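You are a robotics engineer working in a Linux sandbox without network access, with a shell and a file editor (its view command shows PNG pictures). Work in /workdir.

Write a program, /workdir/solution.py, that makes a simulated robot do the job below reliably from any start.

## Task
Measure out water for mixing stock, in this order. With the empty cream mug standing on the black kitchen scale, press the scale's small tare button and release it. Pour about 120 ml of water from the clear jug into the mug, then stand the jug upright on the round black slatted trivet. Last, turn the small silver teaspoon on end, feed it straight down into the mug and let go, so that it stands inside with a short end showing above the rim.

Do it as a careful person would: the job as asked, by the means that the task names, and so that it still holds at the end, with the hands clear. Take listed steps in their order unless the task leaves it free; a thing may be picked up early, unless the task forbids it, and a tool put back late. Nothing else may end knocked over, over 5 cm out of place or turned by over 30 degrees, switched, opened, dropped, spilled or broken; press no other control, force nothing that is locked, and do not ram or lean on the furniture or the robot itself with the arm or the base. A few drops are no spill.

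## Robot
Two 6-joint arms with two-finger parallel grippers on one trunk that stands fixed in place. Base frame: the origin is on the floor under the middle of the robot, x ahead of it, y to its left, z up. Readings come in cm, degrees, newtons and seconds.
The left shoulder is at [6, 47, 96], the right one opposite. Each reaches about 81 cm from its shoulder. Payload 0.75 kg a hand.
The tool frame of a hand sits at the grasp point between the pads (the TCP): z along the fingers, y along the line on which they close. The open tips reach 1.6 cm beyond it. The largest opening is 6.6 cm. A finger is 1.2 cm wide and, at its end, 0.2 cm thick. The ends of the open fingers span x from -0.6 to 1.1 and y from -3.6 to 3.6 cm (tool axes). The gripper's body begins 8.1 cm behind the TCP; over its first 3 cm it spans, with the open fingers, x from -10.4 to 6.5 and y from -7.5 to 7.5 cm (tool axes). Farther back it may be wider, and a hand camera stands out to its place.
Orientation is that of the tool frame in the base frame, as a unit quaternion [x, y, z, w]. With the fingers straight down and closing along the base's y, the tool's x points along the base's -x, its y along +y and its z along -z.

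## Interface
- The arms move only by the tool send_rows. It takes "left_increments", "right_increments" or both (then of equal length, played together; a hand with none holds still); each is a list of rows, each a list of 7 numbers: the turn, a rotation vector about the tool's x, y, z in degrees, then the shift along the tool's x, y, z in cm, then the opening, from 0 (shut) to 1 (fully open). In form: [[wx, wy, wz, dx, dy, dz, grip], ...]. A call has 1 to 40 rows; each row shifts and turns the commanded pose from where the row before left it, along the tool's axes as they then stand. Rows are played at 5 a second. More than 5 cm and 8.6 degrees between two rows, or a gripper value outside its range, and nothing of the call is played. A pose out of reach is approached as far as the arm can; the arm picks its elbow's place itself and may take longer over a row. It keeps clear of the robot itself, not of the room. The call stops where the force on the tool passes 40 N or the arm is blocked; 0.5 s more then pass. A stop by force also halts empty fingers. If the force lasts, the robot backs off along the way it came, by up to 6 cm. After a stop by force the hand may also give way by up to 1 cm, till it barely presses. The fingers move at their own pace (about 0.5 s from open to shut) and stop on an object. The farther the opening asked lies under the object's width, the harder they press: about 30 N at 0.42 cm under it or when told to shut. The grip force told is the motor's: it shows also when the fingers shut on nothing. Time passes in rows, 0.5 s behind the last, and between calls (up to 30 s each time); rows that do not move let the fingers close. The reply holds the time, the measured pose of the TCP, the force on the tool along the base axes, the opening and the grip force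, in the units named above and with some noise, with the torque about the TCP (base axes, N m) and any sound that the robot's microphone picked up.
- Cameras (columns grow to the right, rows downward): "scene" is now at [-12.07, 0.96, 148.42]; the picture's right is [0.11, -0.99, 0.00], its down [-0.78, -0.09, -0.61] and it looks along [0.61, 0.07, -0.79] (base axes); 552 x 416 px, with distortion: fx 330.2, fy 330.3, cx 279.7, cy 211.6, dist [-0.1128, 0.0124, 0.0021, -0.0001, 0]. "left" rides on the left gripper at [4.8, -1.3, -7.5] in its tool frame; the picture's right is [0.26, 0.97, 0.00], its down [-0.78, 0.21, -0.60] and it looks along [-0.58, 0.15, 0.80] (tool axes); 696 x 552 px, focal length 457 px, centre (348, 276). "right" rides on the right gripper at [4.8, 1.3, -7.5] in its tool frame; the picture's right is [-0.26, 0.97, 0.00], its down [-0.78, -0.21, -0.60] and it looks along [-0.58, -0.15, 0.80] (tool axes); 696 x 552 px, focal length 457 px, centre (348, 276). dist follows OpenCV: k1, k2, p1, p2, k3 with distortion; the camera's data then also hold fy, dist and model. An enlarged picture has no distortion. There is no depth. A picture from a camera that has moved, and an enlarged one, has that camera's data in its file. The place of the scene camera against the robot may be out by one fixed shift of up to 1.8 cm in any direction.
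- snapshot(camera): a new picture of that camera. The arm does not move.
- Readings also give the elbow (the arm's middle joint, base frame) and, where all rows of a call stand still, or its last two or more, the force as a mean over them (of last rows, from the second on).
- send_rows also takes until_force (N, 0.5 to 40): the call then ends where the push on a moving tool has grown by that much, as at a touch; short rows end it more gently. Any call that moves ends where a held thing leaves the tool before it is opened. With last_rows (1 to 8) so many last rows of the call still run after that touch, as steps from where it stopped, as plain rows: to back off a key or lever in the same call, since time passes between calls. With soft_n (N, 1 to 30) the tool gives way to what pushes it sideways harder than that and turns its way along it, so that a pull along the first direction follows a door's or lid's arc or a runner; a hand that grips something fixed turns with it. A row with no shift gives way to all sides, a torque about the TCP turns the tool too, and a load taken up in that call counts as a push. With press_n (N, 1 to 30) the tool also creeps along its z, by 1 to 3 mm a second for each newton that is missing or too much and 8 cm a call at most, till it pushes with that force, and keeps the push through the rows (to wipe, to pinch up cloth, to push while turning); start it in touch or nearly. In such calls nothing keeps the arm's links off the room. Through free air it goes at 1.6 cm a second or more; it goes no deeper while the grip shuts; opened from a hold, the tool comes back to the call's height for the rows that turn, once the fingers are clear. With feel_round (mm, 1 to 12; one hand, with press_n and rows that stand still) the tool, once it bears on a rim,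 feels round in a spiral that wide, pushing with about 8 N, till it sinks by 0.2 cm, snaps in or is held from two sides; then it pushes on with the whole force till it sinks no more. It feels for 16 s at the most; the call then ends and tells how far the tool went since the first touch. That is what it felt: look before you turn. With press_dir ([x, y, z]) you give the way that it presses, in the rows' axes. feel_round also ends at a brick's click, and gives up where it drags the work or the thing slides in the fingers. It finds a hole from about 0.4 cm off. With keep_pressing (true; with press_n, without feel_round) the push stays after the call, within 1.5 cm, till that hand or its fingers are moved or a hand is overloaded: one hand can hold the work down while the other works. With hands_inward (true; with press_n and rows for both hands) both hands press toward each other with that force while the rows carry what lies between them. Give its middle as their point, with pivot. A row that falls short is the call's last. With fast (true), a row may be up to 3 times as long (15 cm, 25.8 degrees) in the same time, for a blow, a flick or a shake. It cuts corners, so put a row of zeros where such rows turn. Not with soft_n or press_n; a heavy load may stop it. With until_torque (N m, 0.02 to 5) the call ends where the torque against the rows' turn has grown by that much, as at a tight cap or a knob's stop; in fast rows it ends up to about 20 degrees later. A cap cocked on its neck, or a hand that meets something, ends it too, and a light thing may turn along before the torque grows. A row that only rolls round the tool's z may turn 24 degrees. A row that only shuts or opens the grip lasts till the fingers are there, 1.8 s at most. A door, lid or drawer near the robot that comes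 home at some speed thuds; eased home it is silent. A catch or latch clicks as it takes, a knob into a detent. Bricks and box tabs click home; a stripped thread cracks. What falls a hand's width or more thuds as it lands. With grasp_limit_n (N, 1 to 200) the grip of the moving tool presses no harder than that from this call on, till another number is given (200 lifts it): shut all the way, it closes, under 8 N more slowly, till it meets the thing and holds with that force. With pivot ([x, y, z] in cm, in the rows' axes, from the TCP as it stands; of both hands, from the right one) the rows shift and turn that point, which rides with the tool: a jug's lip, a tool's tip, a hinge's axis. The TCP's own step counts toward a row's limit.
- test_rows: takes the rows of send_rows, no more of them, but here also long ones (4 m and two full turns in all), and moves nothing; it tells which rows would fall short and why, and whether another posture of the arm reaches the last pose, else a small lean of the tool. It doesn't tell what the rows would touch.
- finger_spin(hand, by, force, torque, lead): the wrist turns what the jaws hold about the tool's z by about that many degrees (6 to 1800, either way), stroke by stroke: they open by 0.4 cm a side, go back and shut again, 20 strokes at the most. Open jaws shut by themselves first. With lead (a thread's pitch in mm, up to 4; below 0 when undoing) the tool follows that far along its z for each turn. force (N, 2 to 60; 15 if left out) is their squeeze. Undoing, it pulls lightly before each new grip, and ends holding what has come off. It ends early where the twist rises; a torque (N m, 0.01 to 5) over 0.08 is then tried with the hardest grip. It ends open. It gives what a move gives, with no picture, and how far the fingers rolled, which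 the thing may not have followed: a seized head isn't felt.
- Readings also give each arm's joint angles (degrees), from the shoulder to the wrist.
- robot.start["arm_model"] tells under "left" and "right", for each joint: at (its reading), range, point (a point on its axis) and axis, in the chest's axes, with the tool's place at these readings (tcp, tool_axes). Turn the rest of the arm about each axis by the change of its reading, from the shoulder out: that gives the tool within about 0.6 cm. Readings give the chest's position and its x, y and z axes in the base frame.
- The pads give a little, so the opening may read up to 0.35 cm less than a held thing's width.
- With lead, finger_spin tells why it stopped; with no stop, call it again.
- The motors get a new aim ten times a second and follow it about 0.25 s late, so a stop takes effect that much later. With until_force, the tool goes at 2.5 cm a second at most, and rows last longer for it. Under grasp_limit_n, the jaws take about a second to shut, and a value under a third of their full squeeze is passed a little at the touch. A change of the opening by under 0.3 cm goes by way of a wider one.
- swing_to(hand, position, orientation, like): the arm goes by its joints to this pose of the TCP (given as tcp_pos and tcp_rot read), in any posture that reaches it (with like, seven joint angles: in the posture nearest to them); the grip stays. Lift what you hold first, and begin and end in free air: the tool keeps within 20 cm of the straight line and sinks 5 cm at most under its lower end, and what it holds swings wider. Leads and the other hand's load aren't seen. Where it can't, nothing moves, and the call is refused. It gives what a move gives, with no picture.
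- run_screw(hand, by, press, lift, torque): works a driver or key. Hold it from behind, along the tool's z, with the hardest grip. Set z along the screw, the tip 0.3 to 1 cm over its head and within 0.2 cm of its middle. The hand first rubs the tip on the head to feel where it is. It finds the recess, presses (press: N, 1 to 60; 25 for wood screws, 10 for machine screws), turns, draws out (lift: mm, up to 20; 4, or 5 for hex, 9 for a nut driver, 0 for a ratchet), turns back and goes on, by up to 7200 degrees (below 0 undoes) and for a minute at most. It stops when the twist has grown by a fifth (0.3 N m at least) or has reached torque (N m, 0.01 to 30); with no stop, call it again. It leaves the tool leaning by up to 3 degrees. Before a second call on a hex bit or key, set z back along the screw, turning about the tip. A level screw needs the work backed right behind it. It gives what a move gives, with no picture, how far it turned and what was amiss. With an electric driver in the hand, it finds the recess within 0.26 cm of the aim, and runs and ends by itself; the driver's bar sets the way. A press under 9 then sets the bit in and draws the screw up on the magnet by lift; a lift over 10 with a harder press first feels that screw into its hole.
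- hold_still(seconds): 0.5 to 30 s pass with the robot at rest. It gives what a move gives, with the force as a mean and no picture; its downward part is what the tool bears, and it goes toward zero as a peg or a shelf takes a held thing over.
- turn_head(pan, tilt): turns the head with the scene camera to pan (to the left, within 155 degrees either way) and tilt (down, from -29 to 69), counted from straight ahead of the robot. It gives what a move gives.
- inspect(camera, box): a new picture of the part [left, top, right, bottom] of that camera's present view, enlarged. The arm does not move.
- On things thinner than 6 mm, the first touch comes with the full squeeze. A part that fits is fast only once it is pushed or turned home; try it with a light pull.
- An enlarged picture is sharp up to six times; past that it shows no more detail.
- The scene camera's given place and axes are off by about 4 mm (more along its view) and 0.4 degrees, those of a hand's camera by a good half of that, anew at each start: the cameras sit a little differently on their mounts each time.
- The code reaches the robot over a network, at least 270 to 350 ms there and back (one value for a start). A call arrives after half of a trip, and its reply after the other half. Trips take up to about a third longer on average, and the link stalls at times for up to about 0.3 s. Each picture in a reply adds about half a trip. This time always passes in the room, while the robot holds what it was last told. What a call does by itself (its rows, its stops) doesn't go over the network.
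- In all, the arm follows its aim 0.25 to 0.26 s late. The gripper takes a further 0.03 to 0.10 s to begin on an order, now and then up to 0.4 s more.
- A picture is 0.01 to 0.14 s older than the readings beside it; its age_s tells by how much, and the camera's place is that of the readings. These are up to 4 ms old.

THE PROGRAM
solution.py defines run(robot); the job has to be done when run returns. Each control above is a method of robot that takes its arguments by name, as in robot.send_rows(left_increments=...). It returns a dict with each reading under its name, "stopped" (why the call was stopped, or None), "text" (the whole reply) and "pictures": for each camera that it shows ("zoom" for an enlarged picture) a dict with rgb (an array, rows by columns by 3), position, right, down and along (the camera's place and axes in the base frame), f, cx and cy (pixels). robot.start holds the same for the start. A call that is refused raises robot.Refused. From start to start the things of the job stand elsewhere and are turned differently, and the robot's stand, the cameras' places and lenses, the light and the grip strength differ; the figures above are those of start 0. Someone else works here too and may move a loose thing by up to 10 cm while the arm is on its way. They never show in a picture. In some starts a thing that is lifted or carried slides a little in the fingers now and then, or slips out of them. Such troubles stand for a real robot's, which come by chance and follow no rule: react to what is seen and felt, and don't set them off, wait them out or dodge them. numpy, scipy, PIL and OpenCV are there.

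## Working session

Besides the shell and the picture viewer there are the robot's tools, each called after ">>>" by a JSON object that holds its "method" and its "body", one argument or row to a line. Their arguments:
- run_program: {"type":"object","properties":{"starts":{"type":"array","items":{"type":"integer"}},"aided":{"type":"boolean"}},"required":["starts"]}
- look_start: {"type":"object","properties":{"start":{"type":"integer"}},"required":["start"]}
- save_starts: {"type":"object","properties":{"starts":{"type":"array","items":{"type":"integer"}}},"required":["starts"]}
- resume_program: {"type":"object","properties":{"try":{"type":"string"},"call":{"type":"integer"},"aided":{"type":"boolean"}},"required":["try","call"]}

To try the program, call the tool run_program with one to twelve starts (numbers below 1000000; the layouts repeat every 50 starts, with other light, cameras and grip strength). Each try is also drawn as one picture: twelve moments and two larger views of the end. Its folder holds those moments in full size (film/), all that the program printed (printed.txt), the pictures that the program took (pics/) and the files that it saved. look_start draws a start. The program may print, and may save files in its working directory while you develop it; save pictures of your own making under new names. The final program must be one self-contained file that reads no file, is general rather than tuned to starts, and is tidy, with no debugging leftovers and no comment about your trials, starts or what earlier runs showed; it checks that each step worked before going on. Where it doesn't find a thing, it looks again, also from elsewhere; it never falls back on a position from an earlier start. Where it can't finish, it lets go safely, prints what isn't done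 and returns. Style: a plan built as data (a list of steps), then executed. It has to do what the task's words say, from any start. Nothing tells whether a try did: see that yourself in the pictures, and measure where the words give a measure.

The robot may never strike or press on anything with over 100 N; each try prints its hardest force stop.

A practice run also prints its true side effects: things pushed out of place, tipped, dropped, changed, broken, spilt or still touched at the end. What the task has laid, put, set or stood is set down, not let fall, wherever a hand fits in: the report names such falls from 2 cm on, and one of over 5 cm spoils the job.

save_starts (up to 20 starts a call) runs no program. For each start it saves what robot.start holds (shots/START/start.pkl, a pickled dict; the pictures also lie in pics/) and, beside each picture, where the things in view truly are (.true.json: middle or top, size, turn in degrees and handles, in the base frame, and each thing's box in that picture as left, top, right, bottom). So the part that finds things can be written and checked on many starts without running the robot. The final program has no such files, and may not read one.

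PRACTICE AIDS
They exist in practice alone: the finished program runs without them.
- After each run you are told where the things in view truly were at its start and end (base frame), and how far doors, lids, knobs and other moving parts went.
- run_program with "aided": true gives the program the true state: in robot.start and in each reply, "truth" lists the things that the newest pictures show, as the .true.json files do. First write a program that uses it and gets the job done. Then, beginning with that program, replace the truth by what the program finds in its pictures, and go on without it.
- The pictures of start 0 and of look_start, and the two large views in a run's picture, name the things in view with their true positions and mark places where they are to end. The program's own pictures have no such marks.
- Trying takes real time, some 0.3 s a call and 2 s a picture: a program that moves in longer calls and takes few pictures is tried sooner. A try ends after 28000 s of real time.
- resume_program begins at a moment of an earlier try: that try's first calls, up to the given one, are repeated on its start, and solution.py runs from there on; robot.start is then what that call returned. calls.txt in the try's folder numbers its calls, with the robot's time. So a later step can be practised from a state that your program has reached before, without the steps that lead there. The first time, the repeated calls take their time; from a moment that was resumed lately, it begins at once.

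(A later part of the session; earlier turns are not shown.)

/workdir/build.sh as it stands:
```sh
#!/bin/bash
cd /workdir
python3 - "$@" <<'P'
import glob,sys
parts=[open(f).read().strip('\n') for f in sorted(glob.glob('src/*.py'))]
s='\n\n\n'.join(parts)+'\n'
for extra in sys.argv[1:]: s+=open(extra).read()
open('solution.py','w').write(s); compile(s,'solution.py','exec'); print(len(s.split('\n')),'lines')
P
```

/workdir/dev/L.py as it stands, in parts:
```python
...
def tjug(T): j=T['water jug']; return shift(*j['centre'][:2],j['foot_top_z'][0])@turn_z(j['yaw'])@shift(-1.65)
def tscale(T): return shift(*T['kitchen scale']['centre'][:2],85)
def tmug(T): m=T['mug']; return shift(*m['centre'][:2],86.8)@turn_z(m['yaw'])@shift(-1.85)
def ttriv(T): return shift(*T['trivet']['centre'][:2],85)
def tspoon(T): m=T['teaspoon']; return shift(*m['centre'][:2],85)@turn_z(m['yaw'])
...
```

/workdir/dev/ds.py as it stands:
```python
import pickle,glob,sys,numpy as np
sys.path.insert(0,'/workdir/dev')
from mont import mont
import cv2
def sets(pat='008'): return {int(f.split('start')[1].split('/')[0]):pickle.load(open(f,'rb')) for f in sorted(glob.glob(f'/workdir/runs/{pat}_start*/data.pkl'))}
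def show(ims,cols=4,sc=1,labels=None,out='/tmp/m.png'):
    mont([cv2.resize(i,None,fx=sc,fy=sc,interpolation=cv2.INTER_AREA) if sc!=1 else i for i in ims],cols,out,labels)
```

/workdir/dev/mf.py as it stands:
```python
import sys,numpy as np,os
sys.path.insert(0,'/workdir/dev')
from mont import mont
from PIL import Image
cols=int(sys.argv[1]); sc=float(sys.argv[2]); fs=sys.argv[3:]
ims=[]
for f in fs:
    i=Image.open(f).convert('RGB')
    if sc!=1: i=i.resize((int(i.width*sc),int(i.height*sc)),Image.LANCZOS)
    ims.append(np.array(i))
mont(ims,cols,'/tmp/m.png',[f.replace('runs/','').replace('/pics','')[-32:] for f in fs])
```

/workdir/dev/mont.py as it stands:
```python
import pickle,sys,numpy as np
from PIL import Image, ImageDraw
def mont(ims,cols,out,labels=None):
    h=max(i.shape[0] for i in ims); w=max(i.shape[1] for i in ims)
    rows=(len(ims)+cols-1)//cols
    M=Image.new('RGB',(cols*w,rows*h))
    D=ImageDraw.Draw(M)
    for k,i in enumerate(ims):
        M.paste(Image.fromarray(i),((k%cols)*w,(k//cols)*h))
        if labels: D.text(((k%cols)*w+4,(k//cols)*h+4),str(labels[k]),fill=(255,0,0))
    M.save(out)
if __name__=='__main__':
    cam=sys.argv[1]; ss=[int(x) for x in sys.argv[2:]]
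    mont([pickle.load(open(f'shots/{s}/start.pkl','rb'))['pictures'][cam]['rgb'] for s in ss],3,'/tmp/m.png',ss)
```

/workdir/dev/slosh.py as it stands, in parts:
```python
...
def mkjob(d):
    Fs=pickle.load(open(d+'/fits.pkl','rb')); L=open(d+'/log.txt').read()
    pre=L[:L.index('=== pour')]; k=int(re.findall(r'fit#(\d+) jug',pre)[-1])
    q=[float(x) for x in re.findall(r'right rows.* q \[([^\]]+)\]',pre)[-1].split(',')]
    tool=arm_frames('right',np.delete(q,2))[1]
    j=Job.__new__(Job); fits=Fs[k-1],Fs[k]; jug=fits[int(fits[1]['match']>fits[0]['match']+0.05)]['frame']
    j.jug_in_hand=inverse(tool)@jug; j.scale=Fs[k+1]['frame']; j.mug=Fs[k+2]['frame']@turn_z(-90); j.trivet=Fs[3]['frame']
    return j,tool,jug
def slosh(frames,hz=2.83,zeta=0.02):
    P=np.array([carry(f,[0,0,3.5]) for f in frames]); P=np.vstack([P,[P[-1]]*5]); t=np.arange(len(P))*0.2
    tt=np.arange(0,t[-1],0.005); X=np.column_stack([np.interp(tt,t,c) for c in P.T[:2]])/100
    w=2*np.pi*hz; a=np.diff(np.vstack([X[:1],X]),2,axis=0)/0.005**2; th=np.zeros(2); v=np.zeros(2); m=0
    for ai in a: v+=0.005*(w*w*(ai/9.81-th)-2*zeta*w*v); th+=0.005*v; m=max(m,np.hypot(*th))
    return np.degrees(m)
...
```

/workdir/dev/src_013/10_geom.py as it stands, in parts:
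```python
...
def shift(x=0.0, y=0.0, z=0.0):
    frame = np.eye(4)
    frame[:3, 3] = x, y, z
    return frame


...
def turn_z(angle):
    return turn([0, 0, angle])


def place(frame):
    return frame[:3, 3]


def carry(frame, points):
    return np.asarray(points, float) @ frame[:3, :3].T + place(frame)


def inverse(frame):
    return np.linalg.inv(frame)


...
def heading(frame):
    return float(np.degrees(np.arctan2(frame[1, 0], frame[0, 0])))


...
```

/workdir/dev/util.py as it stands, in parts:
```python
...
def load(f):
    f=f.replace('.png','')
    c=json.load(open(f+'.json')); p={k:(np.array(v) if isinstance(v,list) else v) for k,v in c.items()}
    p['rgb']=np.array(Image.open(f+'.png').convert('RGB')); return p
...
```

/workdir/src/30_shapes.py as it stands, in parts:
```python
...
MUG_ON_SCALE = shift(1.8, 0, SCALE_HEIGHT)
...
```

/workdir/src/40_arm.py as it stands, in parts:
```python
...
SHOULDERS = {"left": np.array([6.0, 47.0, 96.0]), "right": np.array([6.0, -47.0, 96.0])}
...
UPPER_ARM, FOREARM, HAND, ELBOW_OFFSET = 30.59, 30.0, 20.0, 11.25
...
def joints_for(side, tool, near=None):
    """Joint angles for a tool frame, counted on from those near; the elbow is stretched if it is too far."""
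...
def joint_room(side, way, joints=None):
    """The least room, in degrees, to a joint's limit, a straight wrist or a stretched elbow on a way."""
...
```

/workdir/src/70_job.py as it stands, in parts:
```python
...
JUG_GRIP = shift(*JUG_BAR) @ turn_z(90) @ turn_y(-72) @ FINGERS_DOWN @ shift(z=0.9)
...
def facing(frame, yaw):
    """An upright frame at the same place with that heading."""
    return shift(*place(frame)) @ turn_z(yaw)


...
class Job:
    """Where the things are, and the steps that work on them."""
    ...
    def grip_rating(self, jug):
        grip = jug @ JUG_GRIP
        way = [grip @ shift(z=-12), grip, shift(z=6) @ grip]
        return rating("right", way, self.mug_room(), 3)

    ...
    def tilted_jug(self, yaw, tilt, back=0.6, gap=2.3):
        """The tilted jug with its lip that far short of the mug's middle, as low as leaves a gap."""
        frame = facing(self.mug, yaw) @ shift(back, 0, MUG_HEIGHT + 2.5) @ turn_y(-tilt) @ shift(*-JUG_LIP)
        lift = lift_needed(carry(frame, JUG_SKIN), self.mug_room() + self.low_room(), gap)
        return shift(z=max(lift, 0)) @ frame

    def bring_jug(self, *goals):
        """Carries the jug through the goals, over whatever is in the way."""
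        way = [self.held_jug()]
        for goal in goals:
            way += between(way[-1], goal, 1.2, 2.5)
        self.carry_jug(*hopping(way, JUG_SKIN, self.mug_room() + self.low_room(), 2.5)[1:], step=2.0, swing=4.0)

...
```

```bash
cd /workdir; for d in runs/01[234]_start*; do echo -n "$d: "; sed -n '/=== lift the jug/,/=== pick up/p' $d/log.txt | grep "right rows" | sed 's/.*\] w \([0-9.]*\) q.*/\1/' | awk '$1<2' | uniq | tr '\n' ' '; echo -n " | "; sed -n '/=== pour/,$p' $d/log.txt | grep -m1 "jug m=" | sed 's/.*moved//; s/ctr.*//'; done; sed -n 55,63p runs/014_start25/calls.txt
```

```text
runs/012_start0: 0.82 0.72 0.7 0.68 0.66 0.68  |  [-0.4  0.2 -1.1] [-3.8  0.8  1.6] 
runs/012_start1: 0.5 0.48 0.5  |  [0.2 0.6 0.1] [ 0.9 -0.3 -0.1] 
runs/012_start10: 0.49 0.48 0.49  |  [0.2 1.1 0.4] [ 2.5 -0.3 -1.6] 
runs/012_start14: 0.52 0.49 0.41 0.38  |  [-0.4 -1.  -1.3] [-4.9 -0.4  0.9] 
runs/012_start2: 0.61 0.62 0.61 0.6  |  [-0.3 -0.2 -1.2] [-3.3 -0.3  0.9] 
runs/012_start3: 0.5 0.44 0.46 0.44  |  [0.1 0.7 0.1] [ 1.4  0.  -0.5] 
runs/012_start38: 0.57 0.55 0.57 0.55  |  [ 0.1  0.1 -0.1] [ 0.5  0.6 -0.2] 
runs/012_start4: 0.57 0.55 0.48  |  [-0.4 -0.3 -1.3] [-2.9  0.7  1.1] 
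runs/012_start5: 0.58 0.68 0.55 0.56 0.55 0.56  |  [-0.  -1.7 -0.9] [-7.  -1.5  0.2] 
runs/012_start6: 0.49 0.48  |  [0.4 0.2 0.4] [ 1.1 -1.3 -0.7] 
runs/012_start8: 0.62  |  [-0.3 -0.  -0.8] [-1.5  0.7  1.7] 
runs/012_start9: 0.54 0.51  |  [0.3 0.3 0.2] [-0.4 -1.  -0.2] 
runs/013_start11: 0.48 0.42  |  [ 0.2 -0.3  0.5] [-1.  -1.8 -1.7] 
runs/013_start12: 0.55 0.53 0.49  |  [-0.  -0.8 -0.3] [-2.9 -0.5  0.1] 
runs/013_start13: 0.58 0.51 0.48 0.51 0.48  |  [-0.1  0.4 -1. ] [-1.9  0.9  0.4] 
runs/013_start15: 0.46 0.42 0.33  |  [0.7 0.7 1. ] [ 0.6 -1.3 -2.5] 
runs/013_start16: 0.53 0.85 0.5 0.49  |  [-0.5  0.1 -1.2] [-3.8  0.3  1.3] 
runs/013_start17: 0.47 0.42 0.38 0.37 0.36 0.37  |  [ 0.5 -0.2  0.2] [-1.3 -0.6 -1.4] 
runs/013_start18: 0.49  |  [0.3 1.  0.6] [ 1.8 -0.4 -0.3] 
runs/013_start19: 0.55 0.52  |  [-0.2  0.8 -0.1] [0.8 0.2 1.4] 
runs/013_start20: 0.5  |  [0.1 0.9 0. ] [ 1.5 -1.1 -0.2] 
runs/013_start21: 0.66 0.65 0.64 0.63 0.64  |  [-0.8  0.1 -1.6] [-2.7  0.6  1.7] 
runs/013_start22: 0.53 0.45 0.42 0.39  |  [ 0.1  0.3 -0.4] [-0.1 -0.4  0. ] 
runs/013_start5: 0.58 0.56 0.55 0.41 0.38  |  [ 0.3 -1.1 -0.5] [-3.5 -0.9 -0.3] 
runs/014_start19: 0.55  |  [-0.1  0.8 -0.1] [ 0.6 -0.   1. ] 
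runs/014_start23: 0.58  |  [-0.6  0.2 -1.4] [-2.7 -0.5  1.6] 
runs/014_start24: 0.46 0.41  |  [ 0.5 -0.7  0.7] [-1.  -1.8 -1.2] 
runs/014_start25: 0.51 0.48 0.44 0.37  |  [-0.5 -0.7 -0.8] [-5.   0.4  0.8] 
runs/014_start26: 0.57 0.55 0.51 0.44  |  [-0.   0.5 -0.2] [ 0.1  0.4 -0. ] 
runs/014_start27: 0.62 0.6 0.56 0.55 0.54 0.45 0.44  |  [ 0.1 -1.3 -0.5] [-3.2 -1.8 -0.2] 
runs/014_start28: 0.46 0.38 0.42 0.38  |  [ 0.4 -0.4  0.5] [-1.7 -0.8 -1.3] 
runs/014_start29: 1.02 0.98 0.96 0.94 0.96 0.94  |  [-0.9  1.2 -1.7] [-1.3  0.8  2. ] 
runs/014_start3: 0.48 0.44  |  [-0.   0.8  0.2] [ 1.5 -0.1 -0.7] 
runs/014_start30: 0.44 0.42 0.39 0.34 0.29  |  [ 0.6 -0.3  0.5] [ 0.3 -0.2 -1.1] 
runs/014_start31: 0.0  | runs/014_start7: 0.52 0.49 0.44 0.39  |  [ 0.1  0.2 -0.1] [-0.5 -0.1 -0. ] 
55 109.2 s send_rows
56 110.8 s send_rows
57 113.1 s send_rows
58 113.4 s inspect
59 114.7 s inspect
60 115.6 s inspect
61 122.7 s send_rows
62 123.0 s inspect
63 123.6 s inspect
```

```bash
cd /workdir; sed -n '/=== turn the jug/,$p' runs/014_start31/log.txt | cut -c1-250 | head -75
```

```text
[ 25  41.0] === turn the jug's handle towards the hand
[ 26  41.0] fit#8 jug m=0.55 at [ 32.7 -35.1  85. ] yaw -23 lean 0 moved [ 0. -0.  0.] [ 0.  0. -0.] ctr [ 34.2 -35.8  92.2] | water jug:[33.8, -35.8, 92.2] yaw -23.0 tilt 0 z [85.0, 99.5]
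[ 27  49.6]   right rows 23 pos [40.51, -38.6, 105.5] F [3.6, -0.5, 7.2] w 6.6 q [13.8, -1.4, 0.0, 92.7, -0.1, 87.8, -143.3]  
[ 28  50.6]   right rows 1 pos [40.71, -38.49, 104.69] F [0.1, 0.5, 5.7] w 6.6 q [13.8, -0.5, 0.0, 93.0, -0.1, 87.2, -143.7]  
[ 29  50.6] fit#9 jug m=0.80 at [ 32.7 -34.   85.3] yaw -24 lean 2 moved [-0.2  0.4  0.2] [ 2.1  0.1 -1.6] ctr [ 34.1 -35.   92.5] | water jug:[33.8, -35.8, 92.2] yaw -23.0 tilt 0 z [85.0, 99.5]
[ 30  53.1]   right rows 4 pos [40.51, -38.02, 101.29] F [7.1, 2.0, 6.2] w 6.6 q [13.7, -0.2, 0.0, 99.3, 1.7, 80.4, -142.5]  
[ 31  54.1]   right rows 1 pos [40.5, -38.06, 101.21] F [4.8, 2.2, 1.7] w 6.6 q [13.5, -0.2, 0.0, 99.5, 1.8, 80.2, -142.5]  
[ 32  55.1]   right rows 1 pos [40.61, -38.04, 101.2] F [15.1, 4.3, 4.0] w 6.6 q [13.5, -0.2, 0.0, 99.5, 1.8, 79.9, -142.2]  
[ 33  55.1] fit#10 jug m=0.75 at [ 32.7 -34.1  85.3] yaw -25 lean 2 moved [-0.  -0.1  0.1] [ 0.  -0.  -0.2] ctr [ 34.1 -35.1  92.6] | water jug:[33.8, -35.8, 92.2] yaw -23.0 tilt 0 z [85.0, 99.5]
[ 34  57.6]   right rows 4 pos [40.43, -38.22, 98.56] F [9.5, 3.2, 5.1] w 4.49 q [13.3, -0.2, 0.0, 104.7, 1.8, 73.7, -142.6]  
[ 35  58.6]   right rows 1 pos [40.44, -38.32, 98.41] F [5.8, 1.4, 5.7] w 4.49 q [13.1, -0.2, 0.0, 104.9, 2.0, 73.4, -142.9]  
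[ 36  59.6]   right rows 1 pos [40.44, -38.2, 98.33] F [0.5, -1.6, 4.9] w 4.49 q [13.3, -0.2, 0.0, 105.1, 1.8, 73.1, -142.8]  
[ 37  61.2]   right rows 3 pos [40.4, -38.22, 98.2] F [3.3, -1.0, 6.9] w 2.18 q [13.5, 0.0, 0.0, 105.1, 1.5, 73.2, -142.5]  
[ 38  66.4]   right rows 22 pos [30.22, -42.93, 98.19] F [13.1, 0.7, 0.0] w 2.18 q [10.4, -19.7, 0.0, 125.3, -1.2, 73.9, -63.5]  
[ 39  68.0]   right rows 3 pos [30.15, -42.86, 98.33] F [12.3, 2.2, 2.5] w 4.49 q [10.8, -20.1, 0.0, 125.4, -1.4, 73.9, -62.5]  
[ 40  70.4]   right rows 8 pos [29.72, -42.7, 109.5] F [-3.4, -0.9, -10.0] w 4.49 q [11.4, -22.3, 0.0, 105.7, -1.4, 96.1, -62.5]  
[ 41  73.6]   right rows 12 pos [27.93, -45.11, 117.16] F [-3.5, 1.3, -7.1] w 4.49 q [4.8, -22.3, 0.0, 90.6, 0.2, 111.7, 4.7]  
[ 42  73.6] fit#11 jug m=0.54 at [ 32.2 -34.9  85. ] yaw -101 lean 0 moved [ 0. -0.  0.] [ 0.   0.  -0.3] ctr [ 31.8 -36.5  92.2] | water jug:[31.7, -36.4, 92.2] yaw -102.0 tilt 0 z [85.0, 99.5]
[ 42  73.6] === lift the jug
[ 43  80.7]   right rows 26 pos [19.51, -40.55, 105.19] F [0.0, 0.4, -10.5] w 6.6 q [117.1, -44.3, 0.0, 154.8, -57.0, 116.8, 125.3] stopped in row 26 (right hand): the arm was blocked (arm near the robot's body); the commanded pose is now the measure
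[ 43  80.7] TROUBLE the right arm was stopped: stopped in row 26 (right hand): the arm was blocked (arm near the robot's body); the commanded pose is now the measured one
[ 44  82.1]   right rows 7 pos [16.69, -40.05, 107.14] F [9.3, -5.9, -6.3] w 6.6 q [127.0, -41.0, 0.0, 149.3, -51.5, 125.5, 130.2]  
[ 45  83.1]   right rows 24 pos [16.68, -39.93, 107.39] F [4.7, -7.1, -7.4] w 6.6 q [126.7, -41.0, 0.0, 148.7, -51.9, 125.5, 129.4]  
[ 45  83.1] === turn the jug's handle towards the hand
[ 46  83.1] fit#12 jug m=0.56 at [ 32.2 -34.9  85. ] yaw -101 lean 0 moved [ 0. -0.  0.] [ 0.   0.  -0.1] ctr [ 31.9 -36.5  92.2] | water jug:[31.7, -36.4, 92.2] yaw -102.0 tilt 0 z [85.0, 99.5]
[ 46  83.1] === lift the jug
[ 47  85.2]   right rows 10 pos [16.76, -39.79, 107.73] F [2.2, -8.3, -6.7] w 6.6 q [126.0, -41.0, 0.0, 148.2, -52.8, 125.5, 128.3]  
[ 48  87.0]   right rows 11 pos [17.63, -39.96, 104.41] F [-1.5, -2.9, 8.8] w 6.6 q [123.5, -40.0, 0.0, 153.9, -50.7, 118.7, 133.4]  
[ 49  88.0]   right rows 7 pos [17.64, -39.99, 104.36] F [2.1, -1.3, 7.4] w 6.6 q [123.5, -39.9, 0.0, 154.0, -50.6, 118.7, 133.5]  
[ 50  89.0]   right rows 7 pos [17.61, -40.02, 104.35] F [1.9, -0.7, 6.7] w 6.6 q [123.5, -39.9, 0.0, 154.0, -50.6, 118.7, 133.5]  
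[ 51  89.0] fit#13 jug m=0.09 at [ 32.  -35.2  85. ] yaw -101 lean 1 moved [-0.3 -0.5 -0.1] [ 0.1  1.  -0.2] ctr [ 31.6 -36.9  92.3] | water jug:[31.7, -36.4, 92.2] yaw -102.0 tilt 0 z [85.0, 99.5]
[ 51  89.0] TROUBLE the hand's camera does not show the thing where it was
[ 52  91.3]   right rows 7 pos [14.56, -39.37, 106.1] F [8.9, -5.9, -4.7] w 6.6 q [131.9, -35.2, 0.0, 148.3, -44.8, 125.4, 138.1]  
[ 53  92.3]   right rows 24 pos [14.49, -39.28, 106.14] F [4.4, -8.0, -5.6] w 6.6 q [131.9, -34.9, 0.0, 148.1, -44.8, 125.5, 138.0]  
[ 53  92.3] === turn the jug's handle towards the hand
[ 54  92.3] fit#14 jug m=0.57 at [ 32.2 -34.9  85. ] yaw -101 lean 0 moved [ 0. -0.  0.] [ 0.   0.  -0.2] ctr [ 31.9 -36.5  92.2] | water jug:[31.7, -36.4, 92.2] yaw -102.0 tilt 0 z [85.0, 99.5]
[ 54  92.3] === lift the jug
[ 55  94.5]   right rows 10 pos [14.57, -39.2, 106.32] F [2.7, -8.9, -4.9] w 6.6 q [131.3, -34.9, 0.0, 147.9, -45.4, 125.5, 137.3]  
[ 56  95.8]   right rows 10 pos [15.56, -39.37, 104.4] F [-7.3, 3.2, 5.1] w 6.6 q [128.6, -35.0, 0.0, 151.5, -45.5, 120.8, 138.3]  
[ 57  96.8]   right rows 8 pos [15.59, -39.39, 104.37] F [-3.9, 2.5, 5.3] w 6.6 q [128.5, -35.0, 0.0, 151.6, -45.6, 120.7, 138.4]  
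[ 58  97.8]   right rows 8 pos [15.6, -39.39, 104.36] F [-4.2, 3.0, 4.7] w 6.6 q [128.5, -35.0, 0.0, 151.7, -45.6, 120.7, 138.4]  
[ 59  97.8] fit#15 jug m=0.28 at [ 31.4 -35.2  84. ] yaw -101 lean 2 moved [-0.5 -0.4 -1. ] [-2.   0.  -0.1] ctr [ 31.3 -36.9  91.3] | water jug:[31.7, -36.4, 92.2] yaw -102.0 tilt 0 z [85.0, 99.5]
[ 59  97.8] TROUBLE the hand's camera does not show the thing where it was
[ 60 100.1]   right rows 7 pos [13.21, -38.87, 105.82] F [8.6, -5.5, -4.3] w 6.6 q [134.1, -31.8, 0.0, 146.8, -41.7, 125.4, 141.2]  
[ 61 101.1]   right rows 25 pos [13.19, -38.86, 105.85] F [8.4, -5.7, -5.1] w 6.6 q [134.1, -31.7, 0.0, 146.7, -41.7, 125.4, 141.2]  
[ 61 101.1] === turn the jug's handle towards the hand
[ 62 101.1] fit#16 jug m=0.57 at [ 32.2 -34.9  85. ] yaw -101 lean 0 moved [ 0. -0.  0.] [ 0.  0. -0.] ctr [ 31.9 -36.5  92.2] | water jug:[31.7, -36.4, 92.2] yaw -102.0 tilt 0 z [85.0, 99.5]
[ 62 101.1] === lift the jug
[ 63 103.1]   right rows 10 pos [13.18, -38.81, 105.92] F [3.5, -7.3, -4.6] w 6.6 q [134.1, -31.7, 0.0, 146.6, -41.8, 125.5, 141.1]  
[ 64 104.5]   right rows 11 pos [14.19, -39.03, 104.26] F [-7.8, 4.8, 3.3] w 6.6 q [131.8, -31.7, 0.0, 150.1, -42.1, 121.6, 142.0]  
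[ 65 105.5]   right rows 9 pos [14.21, -39.04, 104.24] F [-7.6, 3.8, 3.6] w 6.6 q [131.8, -31.7, 0.0, 150.2, -42.2, 121.6, 142.0]  
[ 66 106.4]   right rows 9 pos [14.22, -39.05, 104.23] F [-7.6, 4.3, 3.0] w 6.6 q [131.8, -31.7, 0.0, 150.3, -42.2, 121.6, 142.0]  
[ 67 106.4] fit#17 jug m=0.38 at [ 31.2 -35.2  84.1] yaw -102 lean 3 moved [-0.8 -0.5 -1.1] [-2.6  0.9 -0.7] ctr [ 31.1 -37.   91.3] | water jug:[31.7, -36.4, 92.2] yaw -102.0 tilt 0 z [85.0, 99.5]
[ 68 108.3]   right rows 14 pos [14.24, -39.07, 104.22] F [-7.3, 4.0, 1.6] w 6.6 q [131.8, -31.8, 0.0, 150.3, -42.2, 121.5, 142.0]  
[ 69 109.3]   right rows 14 pos [14.26, -39.09, 104.2] F [-5.0, 2.8, 1.7] w 6.6 q [131.8, -31.8, 0.0, 150.3, -42.2, 121.5, 142.0]  
[ 70 110.3]   right rows 14 pos [14.27, -39.1, 104.2] F [-5.0, 2.6, 2.3] w 6.6 q [131.8, -31.8, 0.0, 150.4, -42.2, 121.5, 142.0]  
[ 71 110.3] fit#18 jug m=0.40 at [ 31.2 -35.2  84.1] yaw -102 lean 3 moved [-0.  -0.  -0.1] [-0.4  0.6 -0.3] ctr [ 31.1 -37.   91.3] | water jug:[31.7, -36.4, 92.2] yaw -102.0 tilt 0 z [85.0, 99.5]
[ 72 112.1]   right rows 17 pos [14.28, -39.1, 104.19] F [-6.1, 3.0, 0.1] w 3.2 q [131.7, -31.8, 0.0, 150.4, -42.2, 121.5, 142.0]  
[ 73 113.5]   right rows 17 pos [15.48, -39.56, 103.1] F [-10.3, 6.9, 1.8] w 3.2 q [128.6, -33.1, 0.0, 153.2, -43.4, 118.6, 141.4]  
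[ 74 114.5]   right rows 15 pos [15.49, -39.57, 103.09] F [-9.5, 5.7, 2.1] w 3.2 q [128.6, -33.2, 0.0, 153.3, -43.4, 118.5, 141.4]  
[ 75 115.5]   right rows 20 pos [15.5, -39.58, 103.08] F [-8.2, 5.4, 1.0] w 3.2 q [128.6, -33.2, 0.0, 153.3, -43.4, 118.5, 141.4]  
[ 76 116.5]   right rows 20 pos [15.51, -39.59, 103.07] F [-7.8, 5.3, 1.6] w 3.2 q [128.6, -33.2, 0.0, 153.3, -43.4, 118.5, 141.4]  
[ 77 117.4]   right rows 19 pos [15.52, -39.6, 103.06] F [-6.9, 5.3, 1.3] w 3.2 q [128.6, -33.2, 0.0, 153.4, -43.5, 118.5, 141.4]  
[ 78 119.0]   right rows 3 pos [15.52, -39.6, 103.05] F [-5.2, 8.2, -0.6] w 0.0 q [129.0, -33.6, 0.0, 153.4, -43.5, 118.5, 141.5]  
[ 78 119.0] TROUBLE the fingers missed the jug's handle
[ 79 120.6]   right rows 3 pos [15.56, -39.59, 103.05] F [-6.1, 4.0, -0.8] w 3.5 q [128.9, -33.6, 0.0, 153.5, -43.5, 118.5, 141.5]  
[ 80 122.2]   right rows 7 pos [12.09, -39.01, 105.25] F [9.7, -4.2, -4.1] w 3.5 q [136.8, -29.6, 0.0, 146.3, -37.8, 125.3, 145.3]  
[ 81 123.2]   right rows 26 pos [12.03, -38.92, 105.3] F [6.6, -8.7, -3.7] w 3.5 q [136.8, -29.5, 0.0, 146.1, -37.9, 125.4, 145.2]  
[ 81 123.2] === turn the jug's handle towards the hand
[ 82 123.2] fit#19 jug m=0.56 at [ 32.2 -34.9  85. ] yaw -101 lean 0 moved [ 0. -0.  0.] [0.  0.  0.1] ctr [ 31.9 -36.5  92.2] | water jug:[31.7, -36.4, 92.2] yaw -102.0 tilt 0 z [85.0, 99.5]
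[ 82 123.2] === lift the jug
[ 83 125.7]   right rows 10 pos [12.01, -38.84, 105.39] F [4.2, -5.4, -6.0] w 6.6 q [136.7, -29.5, 0.0, 145.9, -38.2, 125.4, 144.9]  
[ 84 127.1]   right rows 11 pos [13.04, -38.92, 104.35] F [-8.5, 4.5, 2.9] w 6.6 q [134.2, -29.8, 0.0, 148.5, -39.4, 122.6, 144.5]  
[ 85 128.0]   right rows 10 pos [13.06, -38.93, 104.34] F [-8.6, 4.3, 2.3] w 6.6 q [134.2, -29.8, 0.0, 148.5, -39.4, 122.5, 144.5]  
[ 86 129.0]   right rows 10 pos [13.07, -38.93, 104.33] F [-7.4, 3.5, 1.7] w 6.6 q [134.2, -29.8, 0.0, 148.6, -39.4, 122.5, 144.5]  
```

View /workdir/runs/014_start31/film.png

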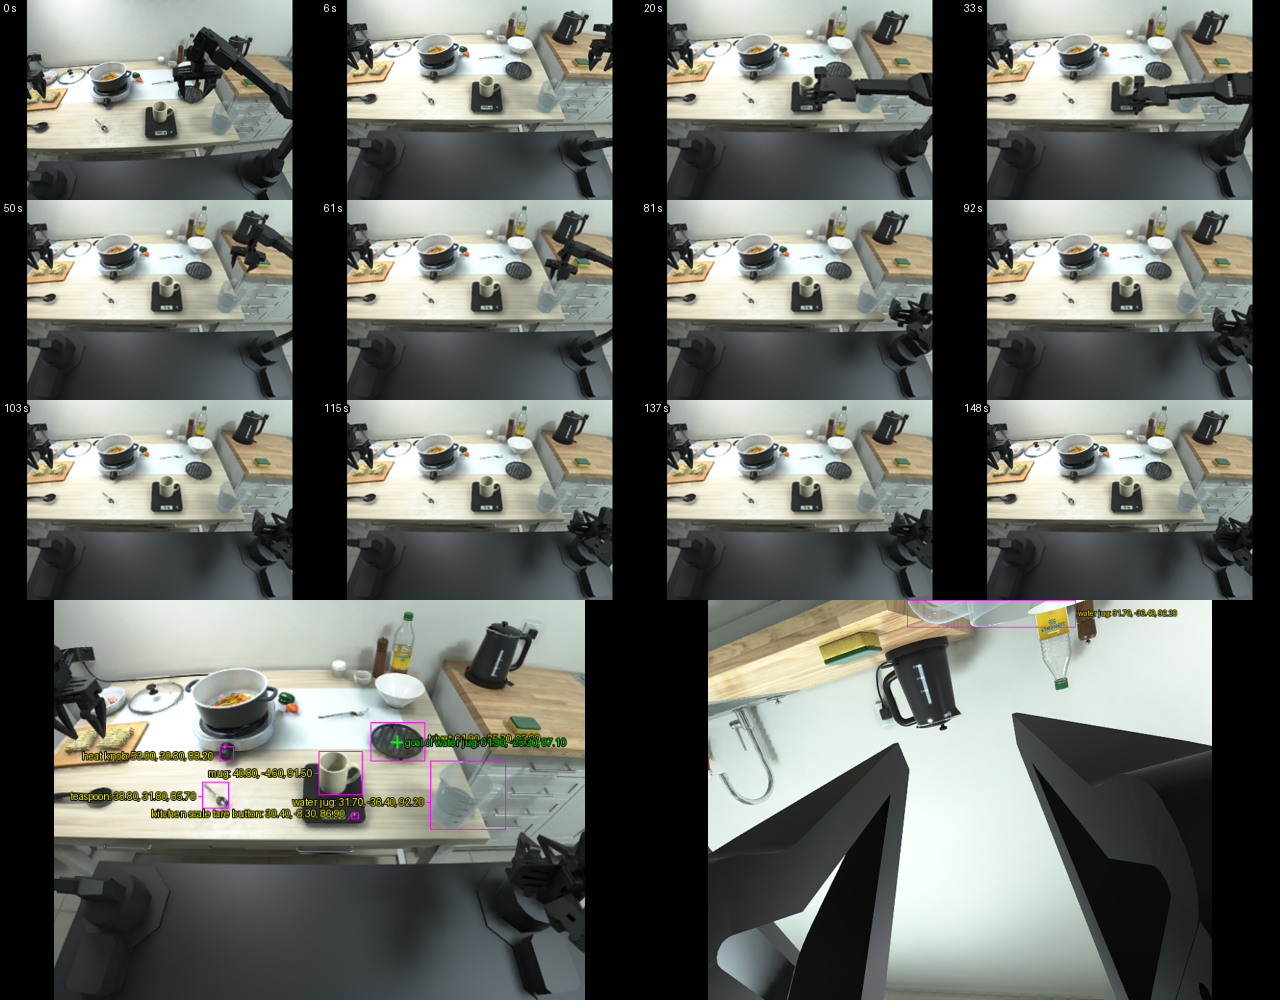

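```bash
cd /workdir; cat > dev/lay.py <<'E'
exec(open('dev/L.py').read())
def truth(n):
    T={}
    for f in glob.glob(f'shots/{n}/pics/*.true.json'):
        j=json.load(open(f))
        for t in (j if isinstance(j,list) else j.get('things',j.get('truth',[]))):
            if 'centre' in t: T[t['name']]=t
    return T
def job_of(n):
    T=truth(n); j=Job.__new__(Job)
    j.scale=tscale(T) if 'kitchen scale' in T else tmug(T)@turn_z(90)@inverse(MUG_ON_SCALE)
    j.mug=j.scale@MUG_ON_SCALE@turn_z(-90); j.jug=tjug(T) if 'water jug' in T else None; j.trivet=ttriv(T) if 'trivet' in T else None
    j.spoon=tspoon(T) if 'teaspoon' in T else None
    return j
if __name__=='__main__':
  rows=[]
  for n in range(40):
    j=job_of(n)
    if j.jug is None: print(n,'no jug'); continue
    best=max(range(-105,-84,5),key=lambda yaw:j.grip_rating(facing(j.jug,yaw)))
    g=facing(j.jug,best)@JUG_GRIP; pre=facing(j.jug,best)@shift(-1.5)@JUG_GRIP@shift(z=-13)
    w=lambda t:np.linalg.norm(carry(t,[0,0,-HAND])-SHOULDERS['right'])
    rows.append((w(pre),f"{n:2d} jug {place(j.jug)[:2]} yaw {heading(j.jug):5.0f} scale {place(j.scale)[:2]} trivet {None if j.trivet is None else place(j.trivet)[:2]} best {best} rating {j.grip_rating(facing(j.jug,best)):5.1f} wrist pre {w(pre):5.1f} grip {w(g):5.1f} q {joints_for('right',pre).round()} {joints_for('right',g)[2].round()}"))
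  for r in sorted(rows): print(r[1])
E
python3 dev/lay.py; python3 - <<'E'
import re,glob
R=[]
for d in glob.glob('/workdir/runs/01[234]_start*'):
    if d.endswith('31'): continue
    q=[[float(x) for x in m.split(',')] for m in re.findall(r'rows.* q \[([^\]]+)\]',open(d+'/log.txt').read())]
    R.append((max(q,key=lambda a:a[3]),d[-12:]))
for r in sorted(R,key=lambda r:-r[0][3])[:6]: print(r)
E
```

```text
31 jug [ 32.28 -35.16] yaw   -23 scale [39.  -2.8] trivet [ 61.9 -25.3] best -105 rating   6.3 wrist pre  15.2 grip  10.3 q [114. -26. 162. -49. 101. 147.] 172.0
16 jug [ 34.64 -30.32] yaw   113 scale [39.   0.8] trivet [ 56.5 -20.5] best -105 rating  16.0 wrist pre  18.7 grip  15.3 q [100. -17. 155. -60.  92. 143.] 162.0
13 jug [ 37.73 -29.15] yaw    91 scale [40.4  2. ] trivet [ 58.4 -25. ] best -105 rating  21.1 wrist pre  19.6 grip  18.1 q [ 90. -15. 154. -67.  86. 140.] 157.0
12 jug [ 32.77 -28.01] yaw   103 scale [39.  -0.8] trivet [ 54.3 -20.6] best -105 rating  18.0 wrist pre  21.2 grip  16.3 q [104. -11. 150. -56.  94. 145.] 160.0
 3 jug [ 33.83 -25.13] yaw  -144 scale [39.   1.2] trivet [ 55.5 -24.8] best -105 rating  22.0 wrist pre  23.6 grip  19.3 q [100.  -7. 145. -60.  92. 143.] 154.0
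14 jug [ 38.65 -23.59] yaw   106 scale [39.  7.] trivet [62.5 -0.4] best -105 rating  22.0 wrist pre  24.8 grip  23.0 q [ 87.  -5. 143. -69.  85. 139.] 147.0
 7 jug [ 36.56 -23.34] yaw    85 scale [37.5  7. ] trivet [ 58.  -22.4] best -105 rating  22.0 wrist pre  25.0 grip  22.1 q [ 93.  -4. 143. -65.  88. 141.] 148.0
28 jug [ 33.81 -23.35] yaw  -149 scale [39.  -0.5] trivet [ 61.6 -20.1] best -105 rating  22.0 wrist pre  25.3 grip  20.9 q [ 99.  -4. 142. -60.  92. 143.] 151.0
26 jug [ 37.69 -22.87] yaw   -43 scale [44.   7.4] trivet [66.9 -8.2] best -105 rating  22.0 wrist pre  25.4 grip  23.1 q [ 90.  -3. 142. -67.  86. 140.] 147.0
21 jug [ 44.   -22.96] yaw  -119 scale [44.   3.7] trivet [ 65.7 -25.3] best -105 rating  22.0 wrist pre  26.1 grip  26.7 q [ 75.  -2. 140. -78.  77. 137.] 139.0
 4 jug [ 41.85 -22.25] yaw   125 scale [44.   2.5] trivet [ 64.4 -24.9] best -105 rating  22.0 wrist pre  26.4 grip  25.9 q [ 80.  -2. 140. -74.  80. 137.] 141.0
35 jug [ 30.05 -22.83] yaw   -63 scale [39.   6.7] trivet [ 58.9 -16.2] best -105 rating  22.0 wrist pre  26.6 grip  20.3 q [107.  -1. 139. -54.  96. 145.] 152.0
11 jug [ 34.18 -21.09] yaw    37 scale [39.   1.2] trivet [ 59.7 -23. ] best -105 rating  22.0 wrist pre  27.3 grip  23.1 q [ 98.  -0. 138. -61.  91. 141.] 146.0
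 9 jug [ 35.01 -20.95] yaw   -87 scale [39.  8.] trivet [ 54.4 -15.7] best -105 rating  22.0 wrist pre  27.4 grip  23.6 q [ 96.  -0. 138. -63.  90. 141.] 146.0
25 jug [ 36.49 -20.75] yaw    93 scale [36.3  2. ] trivet [ 59.5 -14.6] best -105 rating  22.0 wrist pre  27.5 grip  24.3 q [ 92.   0. 137. -65.  88. 140.] 144.0
19 jug [ 32.31 -20.95] yaw    87 scale [32.2  7. ] trivet [ 56.2 -17.2] best -105 rating  22.0 wrist pre  27.8 grip  22.7 q [101.   1. 137. -59.  93. 142.] 147.0
 6 jug [ 38.27 -20.29] yaw  -162 scale [44.  11.5] trivet [ 63.6 -11. ] best -105 rating  22.0 wrist pre  27.9 grip  25.5 q [ 89.   1. 136. -68.  86. 138.] 141.0
 8 jug [ 37.62 -20.07] yaw  -112 scale [38.2  7. ] trivet [ 63.  -21.7] best -105 rating  22.0 wrist pre  28.1 grip  25.4 q [ 90.   1. 136. -67.  87. 139.] 142.0
37 jug [ 41.  -19.3] yaw   104 scale [41.1  2. ] trivet [ 65.  -25.3] best -105 rating  22.0 wrist pre  29.0 grip  27.8 q [ 83.   3. 134. -72.  82. 137.] 137.0
 0 jug [ 25.06 -21.83] yaw    99 scale [34.  10.4] trivet [ 52.1 -15.5] best -105 rating  22.0 wrist pre  29.2 grip  20.9 q [116.   3. 134. -47. 102. 148.] 151.0
36 jug [ 31.49 -19.36] yaw   -12 scale [39.   3.9] trivet [ 59.5 -25.4] best -105 rating  22.0 wrist pre  29.4 grip  24.0 q [102.   3. 133. -58.  95. 142.] 145.0
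 2 jug [ 32.8  -18.68] yaw   -38 scale [39.   6.5] trivet [ 59.8 -19.2] best -105 rating  22.0 wrist pre  29.8 grip  24.9 q [100.   4. 132. -60.  93. 141.] 143.0
22 jug [ 35.3  -18.23] yaw  -148 scale [35.  2.] trivet [ 56.4 -20.2] best -105 rating  22.0 wrist pre  30.0 grip  26.2 q [ 95.   4. 132. -64.  90. 139.] 140.0
18 jug [ 32.12 -18.32] yaw   -17 scale [35.2  2. ] trivet [ 54.8 -20.4] best -105 rating  22.0 wrist pre  30.3 grip  25.1 q [101.   5. 131. -59.  94. 141.] 142.0
23 jug [ 34.97 -17.26] yaw   -96 scale [33.2  7. ] trivet [ 55.7 -19.9] best -105 rating  22.0 wrist pre  30.9 grip  26.9 q [ 95.   6. 130. -63.  90. 139.] 138.0
24 jug [ 33.95 -17.2 ] yaw   180 scale [39.  8.] trivet [ 60.3 -12.9] best -105 rating  22.0 wrist pre  31.1 grip  26.7 q [ 97.   6. 130. -62.  92. 139.] 139.0
34 jug [ 37.41 -16.72] yaw   101 scale [34.   5.7] trivet [ 58.4 -27.8] best -105 rating  22.0 wrist pre  31.3 grip  28.3 q [ 90.   6. 129. -67.  88. 137.] 135.0
39 jug [ 39.63 -16.57] yaw   -98 scale [34.  13.7] trivet [ 57.8 -12.3] best -105 rating  22.0 wrist pre  31.5 grip  29.4 q [ 86.   6. 129. -69.  85. 136.] 133.0
10 jug [ 31.27 -16.95] yaw   -89 scale [32.2  2. ] trivet [ 51.7 -20.7] best -105 rating  22.0 wrist pre  31.7 grip  26.3 q [102.   7. 128. -58.  95. 141.] 140.0
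29 jug [ 27.05 -17.51] yaw  -106 scale [34.   2.2] trivet [ 51.5 -28.3] best -105 rating  22.0 wrist pre  32.3 grip  25.2 q [110.   8. 127. -53. 100. 143.] 142.0
 1 jug [ 25.53 -16.99] yaw   -77 scale [34.   6.4] trivet [ 54.  -18.9] best -105 rating  22.0 wrist pre  33.3 grip  25.7 q [112.   9. 125. -51. 101. 144.] 141.0
30 jug [ 42.45 -14.77] yaw   117 scale [44.  10.4] trivet [ 66.7 -19. ] best -105 rating  22.0 wrist pre  33.6 grip  32.4 q [ 81.  10. 124. -73.  82. 133.] 127.0
33 jug [ 27.85 -15.63] yaw     1 scale [30.4  2. ] trivet [ 52.3 -18.5] best -105 rating  22.0 wrist pre  33.8 grip  27.1 q [107.  10. 123. -55.  99. 141.] 138.0
15 jug [ 32.2  -13.94] yaw   119 scale [39.  12.7] trivet [ 56.5 -18.3] best -105 rating  22.0 wrist pre  34.4 grip  29.4 q [ 99.  11. 122. -60.  94. 138.] 133.0
32 jug [ 25.45 -15.39] yaw   -59 scale [34.   8.1] trivet [ 51.2 -25.5] best -105 rating  22.0 wrist pre  34.8 grip  27.3 q [111.  11. 121. -52. 102. 143.] 138.0
38 jug [ 35.28 -12.62] yaw   -64 scale [44.   9.5] trivet [ 64.3 -12.5] best -105 rating  22.0 wrist pre  35.4 grip  31.4 q [ 94.  12. 120. -64.  91. 135.] 129.0
20 jug [ 37.65 -12.51] yaw   -74 scale [39.  15.5] trivet [ 59.3 -13. ] best -105 rating  22.0 wrist pre  35.4 grip  32.3 q [ 90.  12. 120. -67.  89. 134.] 127.0
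17 jug [ 35.43 -12.33] yaw   172 scale [39.   8.3] trivet [ 57.  -16.9] best -105 rating  22.0 wrist pre  35.7 grip  31.7 q [ 94.  13. 119. -64.  91. 135.] 128.0
 5 jug [ 39.27 -11.8 ] yaw  -122 scale [44.   9.9] trivet [ 68.4 -20.1] best -105 rating  22.0 wrist pre  36.1 grip  33.5 q [ 87.  13. 118. -69.  87. 133.] 124.0
27 jug [ 35.15 -10.76] yaw   178 scale [39.  10.6] trivet [ 56.3 -14.7] best -105 rating  22.0 wrist pre  37.2 grip  33.1 q [ 94.  15. 115. -64.  92. 134.] 125.0
([98.3, -20.1, 0.0, 162.2, -84.4, 71.6, 139.8], 's/012_start1')
([72.6, -18.4, 0.0, 161.1, -97.8, 62.4, 139.9], 's/012_start9')
([57.3, -10.5, 0.0, 159.7, -94.9, 65.2, 148.8], '/013_start16')
([69.1, -15.1, 0.0, 159.2, -83.5, 70.0, 141.1], '/013_start12')
([75.8, -11.8, 0.0, 157.9, -82.3, 75.9, 145.8], 's/014_start3')
([70.7, -13.2, 0.0, 157.5, -82.9, 75.5, 141.1], '/013_start13')
```

```bash
cd /workdir; cat > dev/mkexp.py <<'E'
import sys
__name__='x'
exec(open('dev/slosh.py').read())
d=sys.argv[1]; j,tool,jug=mkjob(d)
Fs=pickle.load(open(d+'/fits.pkl','rb'))
open('dev/state.py','w').write(f'''
def mk(robot):
    j=Job(robot); j.right.opening=0
    j.jug_in_hand=inverse(j.right.tool)@np.array({jug.tolist()})
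    j.scale=np.array({j.scale.tolist()}); j.mug=np.array({j.mug.tolist()}); j.trivet=np.array({j.trivet.tolist()})
    j.jug=facing(np.array({jug.tolist()}),{heading(jug)}); j.jug[2,3]=85
    return j
''')
E
python3 dev/mkexp.py runs/014_start25; cat > dev/exp.py <<'E'

def run(robot):
    j=mk(robot); _state['cell']=j.cell
    st=lambda yaw:[j.tilted_jug(yaw,t,b,3.5) for t,b in ((0,13),(15,8),(28,3),(36,0.6))]
    yaw=max(range(-100,-59,5),key=lambda yaw:min(joint_room("right",[x@JUG_GRIP for x in st(yaw)+[j.tilted_jug(yaw,t) for t in(55,68)]]),15)-abs(yaw+78)/8)
    j.bring_jug(*st(yaw))
    r=robot.inspect(camera='scene',box=[200,100,440,280])
    print(j.right.width,j.right.joints,[t for t in r.get('truth',[]) if t['name']=='water jug'])
E
./build.sh dev/tail.py dev/state.py dev/exp.py
```

```text
1302 lines
```

>>> {"method": "resume_program", "body": {
  "try": "014_start25",
  "call": 60,
  "aided": true
}}

```text
start 25: the program ran to its end; ended at 123 s after 2 calls; force stops 0; side effects: spilled 26 ml or g; water jug is still touched; something was spilt; picture: runs/015_start25/film.png
truly, at the start (base frame, cm): kitchen scale tare button middle [27.7, -3.5, 86.9], slid to -0.0 (shut 0.0, open 0.2); water jug middle [36.4, -19.1, 92.2], turned 93.0 degrees; mug middle [38.1, 0.2, 91.5], turned -90.0 degrees; trivet middle [59.5, -14.6, 85.9], turned 82.0 degrees; teaspoon middle [37.7, 21.9, 85.7], turned -22.0 degrees; kitchen scale middle [36.3, 2.0, 85.9], turned -90.0 degrees
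truly, at the end (base frame, cm): kitchen scale tare button middle [27.7, -3.5, 86.9], slid to -0.0 (shut 0.0, open 0.2); water jug middle [39.2, -11.3, 105.8], turned -79.0 degrees; mug middle [38.1, 0.2, 91.5], turned -90.0 degrees; trivet middle [59.5, -14.6, 85.9], turned 82.0 degrees; teaspoon middle [37.7, 21.9, 85.7], turned -22.0 degrees; kitchen scale middle [36.3, 2.0, 85.9], turned -90.0 degrees; heat knob middle [53.0, 40.8, 88.2], turned to -0.0 degrees (shut 0.0, open -250.0); fork middle [74.8, -3.0, 86.1], turned -82.0 degrees
truly, parts that move: kitchen scale tare button slides from 0 (shut) to 2 (open) mm: -0 at the start, -0 to 2 on the way, -0 at the end; heat knob turns from 0 (shut) to -250 (open) degrees: -0 at the start, -0 to -0 on the way, -0 at the end; packet drawer slides from 0 (shut) to 330 (open) mm: 0 at the start, 0 to 0 on the way, 0 at the end
0.41 [ 61.1  -1.  108.7 -84.8  54.9  71.4] [{'name': 'water jug', 'centre': [39.2, -11.3, 105.8], 'size': [17.3, 12.0, 14.5], 'yaw': -79.0, 'tilt': 35, 'foot_top_z': [94.1, 117.4], 'handles': [[40.5, -17.5, 110.8]]}]
```

```bash
cd /workdir; ls runs/015_start25/film; cat > dev/exp.py <<'E'

def run(robot):
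    j=mk(robot); _state['cell']=j.cell
    st=lambda yaw:[j.tilted_jug(yaw,t,b,3.5) for t,b in ((0,13),(15,8),(28,3),(36,0.6))]
    yaw=max(range(-100,-59,5),key=lambda yaw:min(joint_room("right",[x@JUG_GRIP for x in st(yaw)+[j.tilted_jug(yaw,t) for t in(55,68)]]),15)-abs(yaw+78)/8)
    j.bring_jug(*st(yaw)[:2])
    for k in range(5):
        r=robot.inspect(camera='scene',box=[260,110,400,215])
        print(r['time_s'] if 'time_s' in r else '',j.right.width,j.right.joints,[(t['centre'],t['yaw'],t['tilt']) for t in r.get('truth',[]) if t['name']=='water jug'])
E
./build.sh dev/tail.py dev/state.py dev/exp.py
```

```text
00_0s.png
01_15s.png
02_26s.png
03_40s.png
04_46s.png
05_62s.png
06_67s.png
07_85s.png
08_97s.png
09_108s.png
10_115s.png
11_123s.png
1303 lines
```

>>> {"method": "resume_program", "body": {
  "try": "014_start25",
  "call": 60,
  "aided": true
}}

```text
start 25: the program ran to its end; ended at 123 s after 6 calls; force stops 0; side effects: water jug is still touched; picture: runs/016_start25/film.png
truly, at the start (base frame, cm): kitchen scale tare button middle [27.7, -3.5, 86.9], slid to -0.0 (shut 0.0, open 0.2); water jug middle [36.4, -19.1, 92.2], turned 93.0 degrees; mug middle [38.1, 0.2, 91.5], turned -90.0 degrees; trivet middle [59.5, -14.6, 85.9], turned 82.0 degrees; teaspoon middle [37.7, 21.9, 85.7], turned -22.0 degrees; kitchen scale middle [36.3, 2.0, 85.9], turned -90.0 degrees
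truly, at the end (base frame, cm): kitchen scale tare button middle [27.7, -3.5, 86.9], slid to -0.0 (shut 0.0, open 0.2); water jug middle [41.0, -16.5, 96.7], turned -79.0 degrees; mug middle [38.1, 0.2, 91.5], turned -90.0 degrees; trivet middle [59.5, -14.6, 85.9], turned 82.0 degrees; teaspoon middle [37.7, 21.9, 85.7], turned -22.0 degrees; kitchen scale middle [36.3, 2.0, 85.9], turned -90.0 degrees; heat knob middle [53.0, 40.8, 88.2], turned to -0.0 degrees (shut 0.0, open -250.0); fork middle [74.8, -3.0, 86.1], turned -82.0 degrees; serving bowl middle [83.3, -24.5, 89.2], turned -90.0 degrees; sponge middle [64.0, -60.0, 92.6]; packet drawer middle [47.6, 9.5, 73.7], slid to 0.0 (shut 0.0, open 33.0)
truly, parts that move: kitchen scale tare button slides from 0 (shut) to 2 (open) mm: -0 at the start, -0 to -0 on the way, -0 at the end; heat knob turns from 0 (shut) to -250 (open) degrees: -0 at the start, -0 to -0 on the way, -0 at the end; packet drawer slides from 0 (shut) to 330 (open) mm: 0 at the start, 0 to 0 on the way, 0 at the end
 0.51 [  48.    -0.5  133.7 -117.2   41.8  127.1] [([40.9, -16.5, 96.6], -79.0, 15)]
 0.51 [  48.    -0.5  133.7 -117.2   41.8  127.1] [([40.9, -16.5, 96.6], -79.0, 15)]
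 0.51 [  48.    -0.5  133.7 -117.2   41.8  127.1] [([40.9, -16.5, 96.6], -79.0, 15)]
 0.51 [  48.    -0.5  133.7 -117.2   41.8  127.1] [([40.9, -16.5, 96.6], -79.0, 15)]
 0.51 [  48.    -0.5  133.7 -117.2   41.8  127.1] [([41.0, -16.5, 96.7], -79.0, 15)]
```

```bash
cd /workdir; ls runs/016_start25/pics | tail -12; python3 dev/mf.py 3 0.9 $(ls runs/016_start25/pics/*zoom*.png | tail -5)
```

```text
077_zoom.json
077_zoom.png
079_zoom.json
079_zoom.png
080_zoom.json
080_zoom.png
082_zoom.json
082_zoom.png
083_zoom.json
083_zoom.png
084_zoom.json
084_zoom.png
```

View /tmp/m.png

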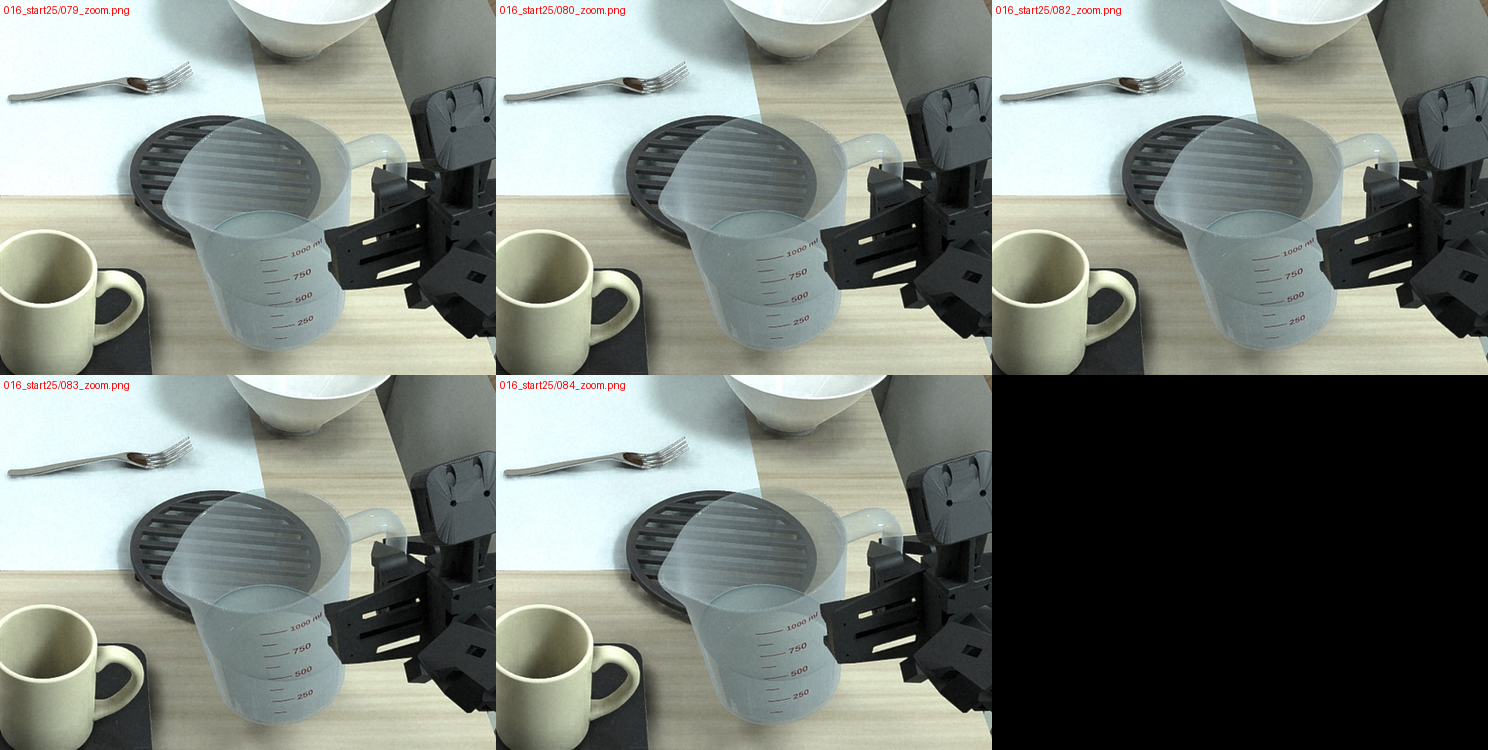

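```bash
cd /workdir; sed -i 's/\[:2\])/[:3])/; s/range(5)/range(3)/; s/box=\[260,110,400,215\]/box=[220,90,400,225]/' dev/exp.py; ./build.sh dev/tail.py dev/state.py dev/exp.py
```

```text
1303 lines
```

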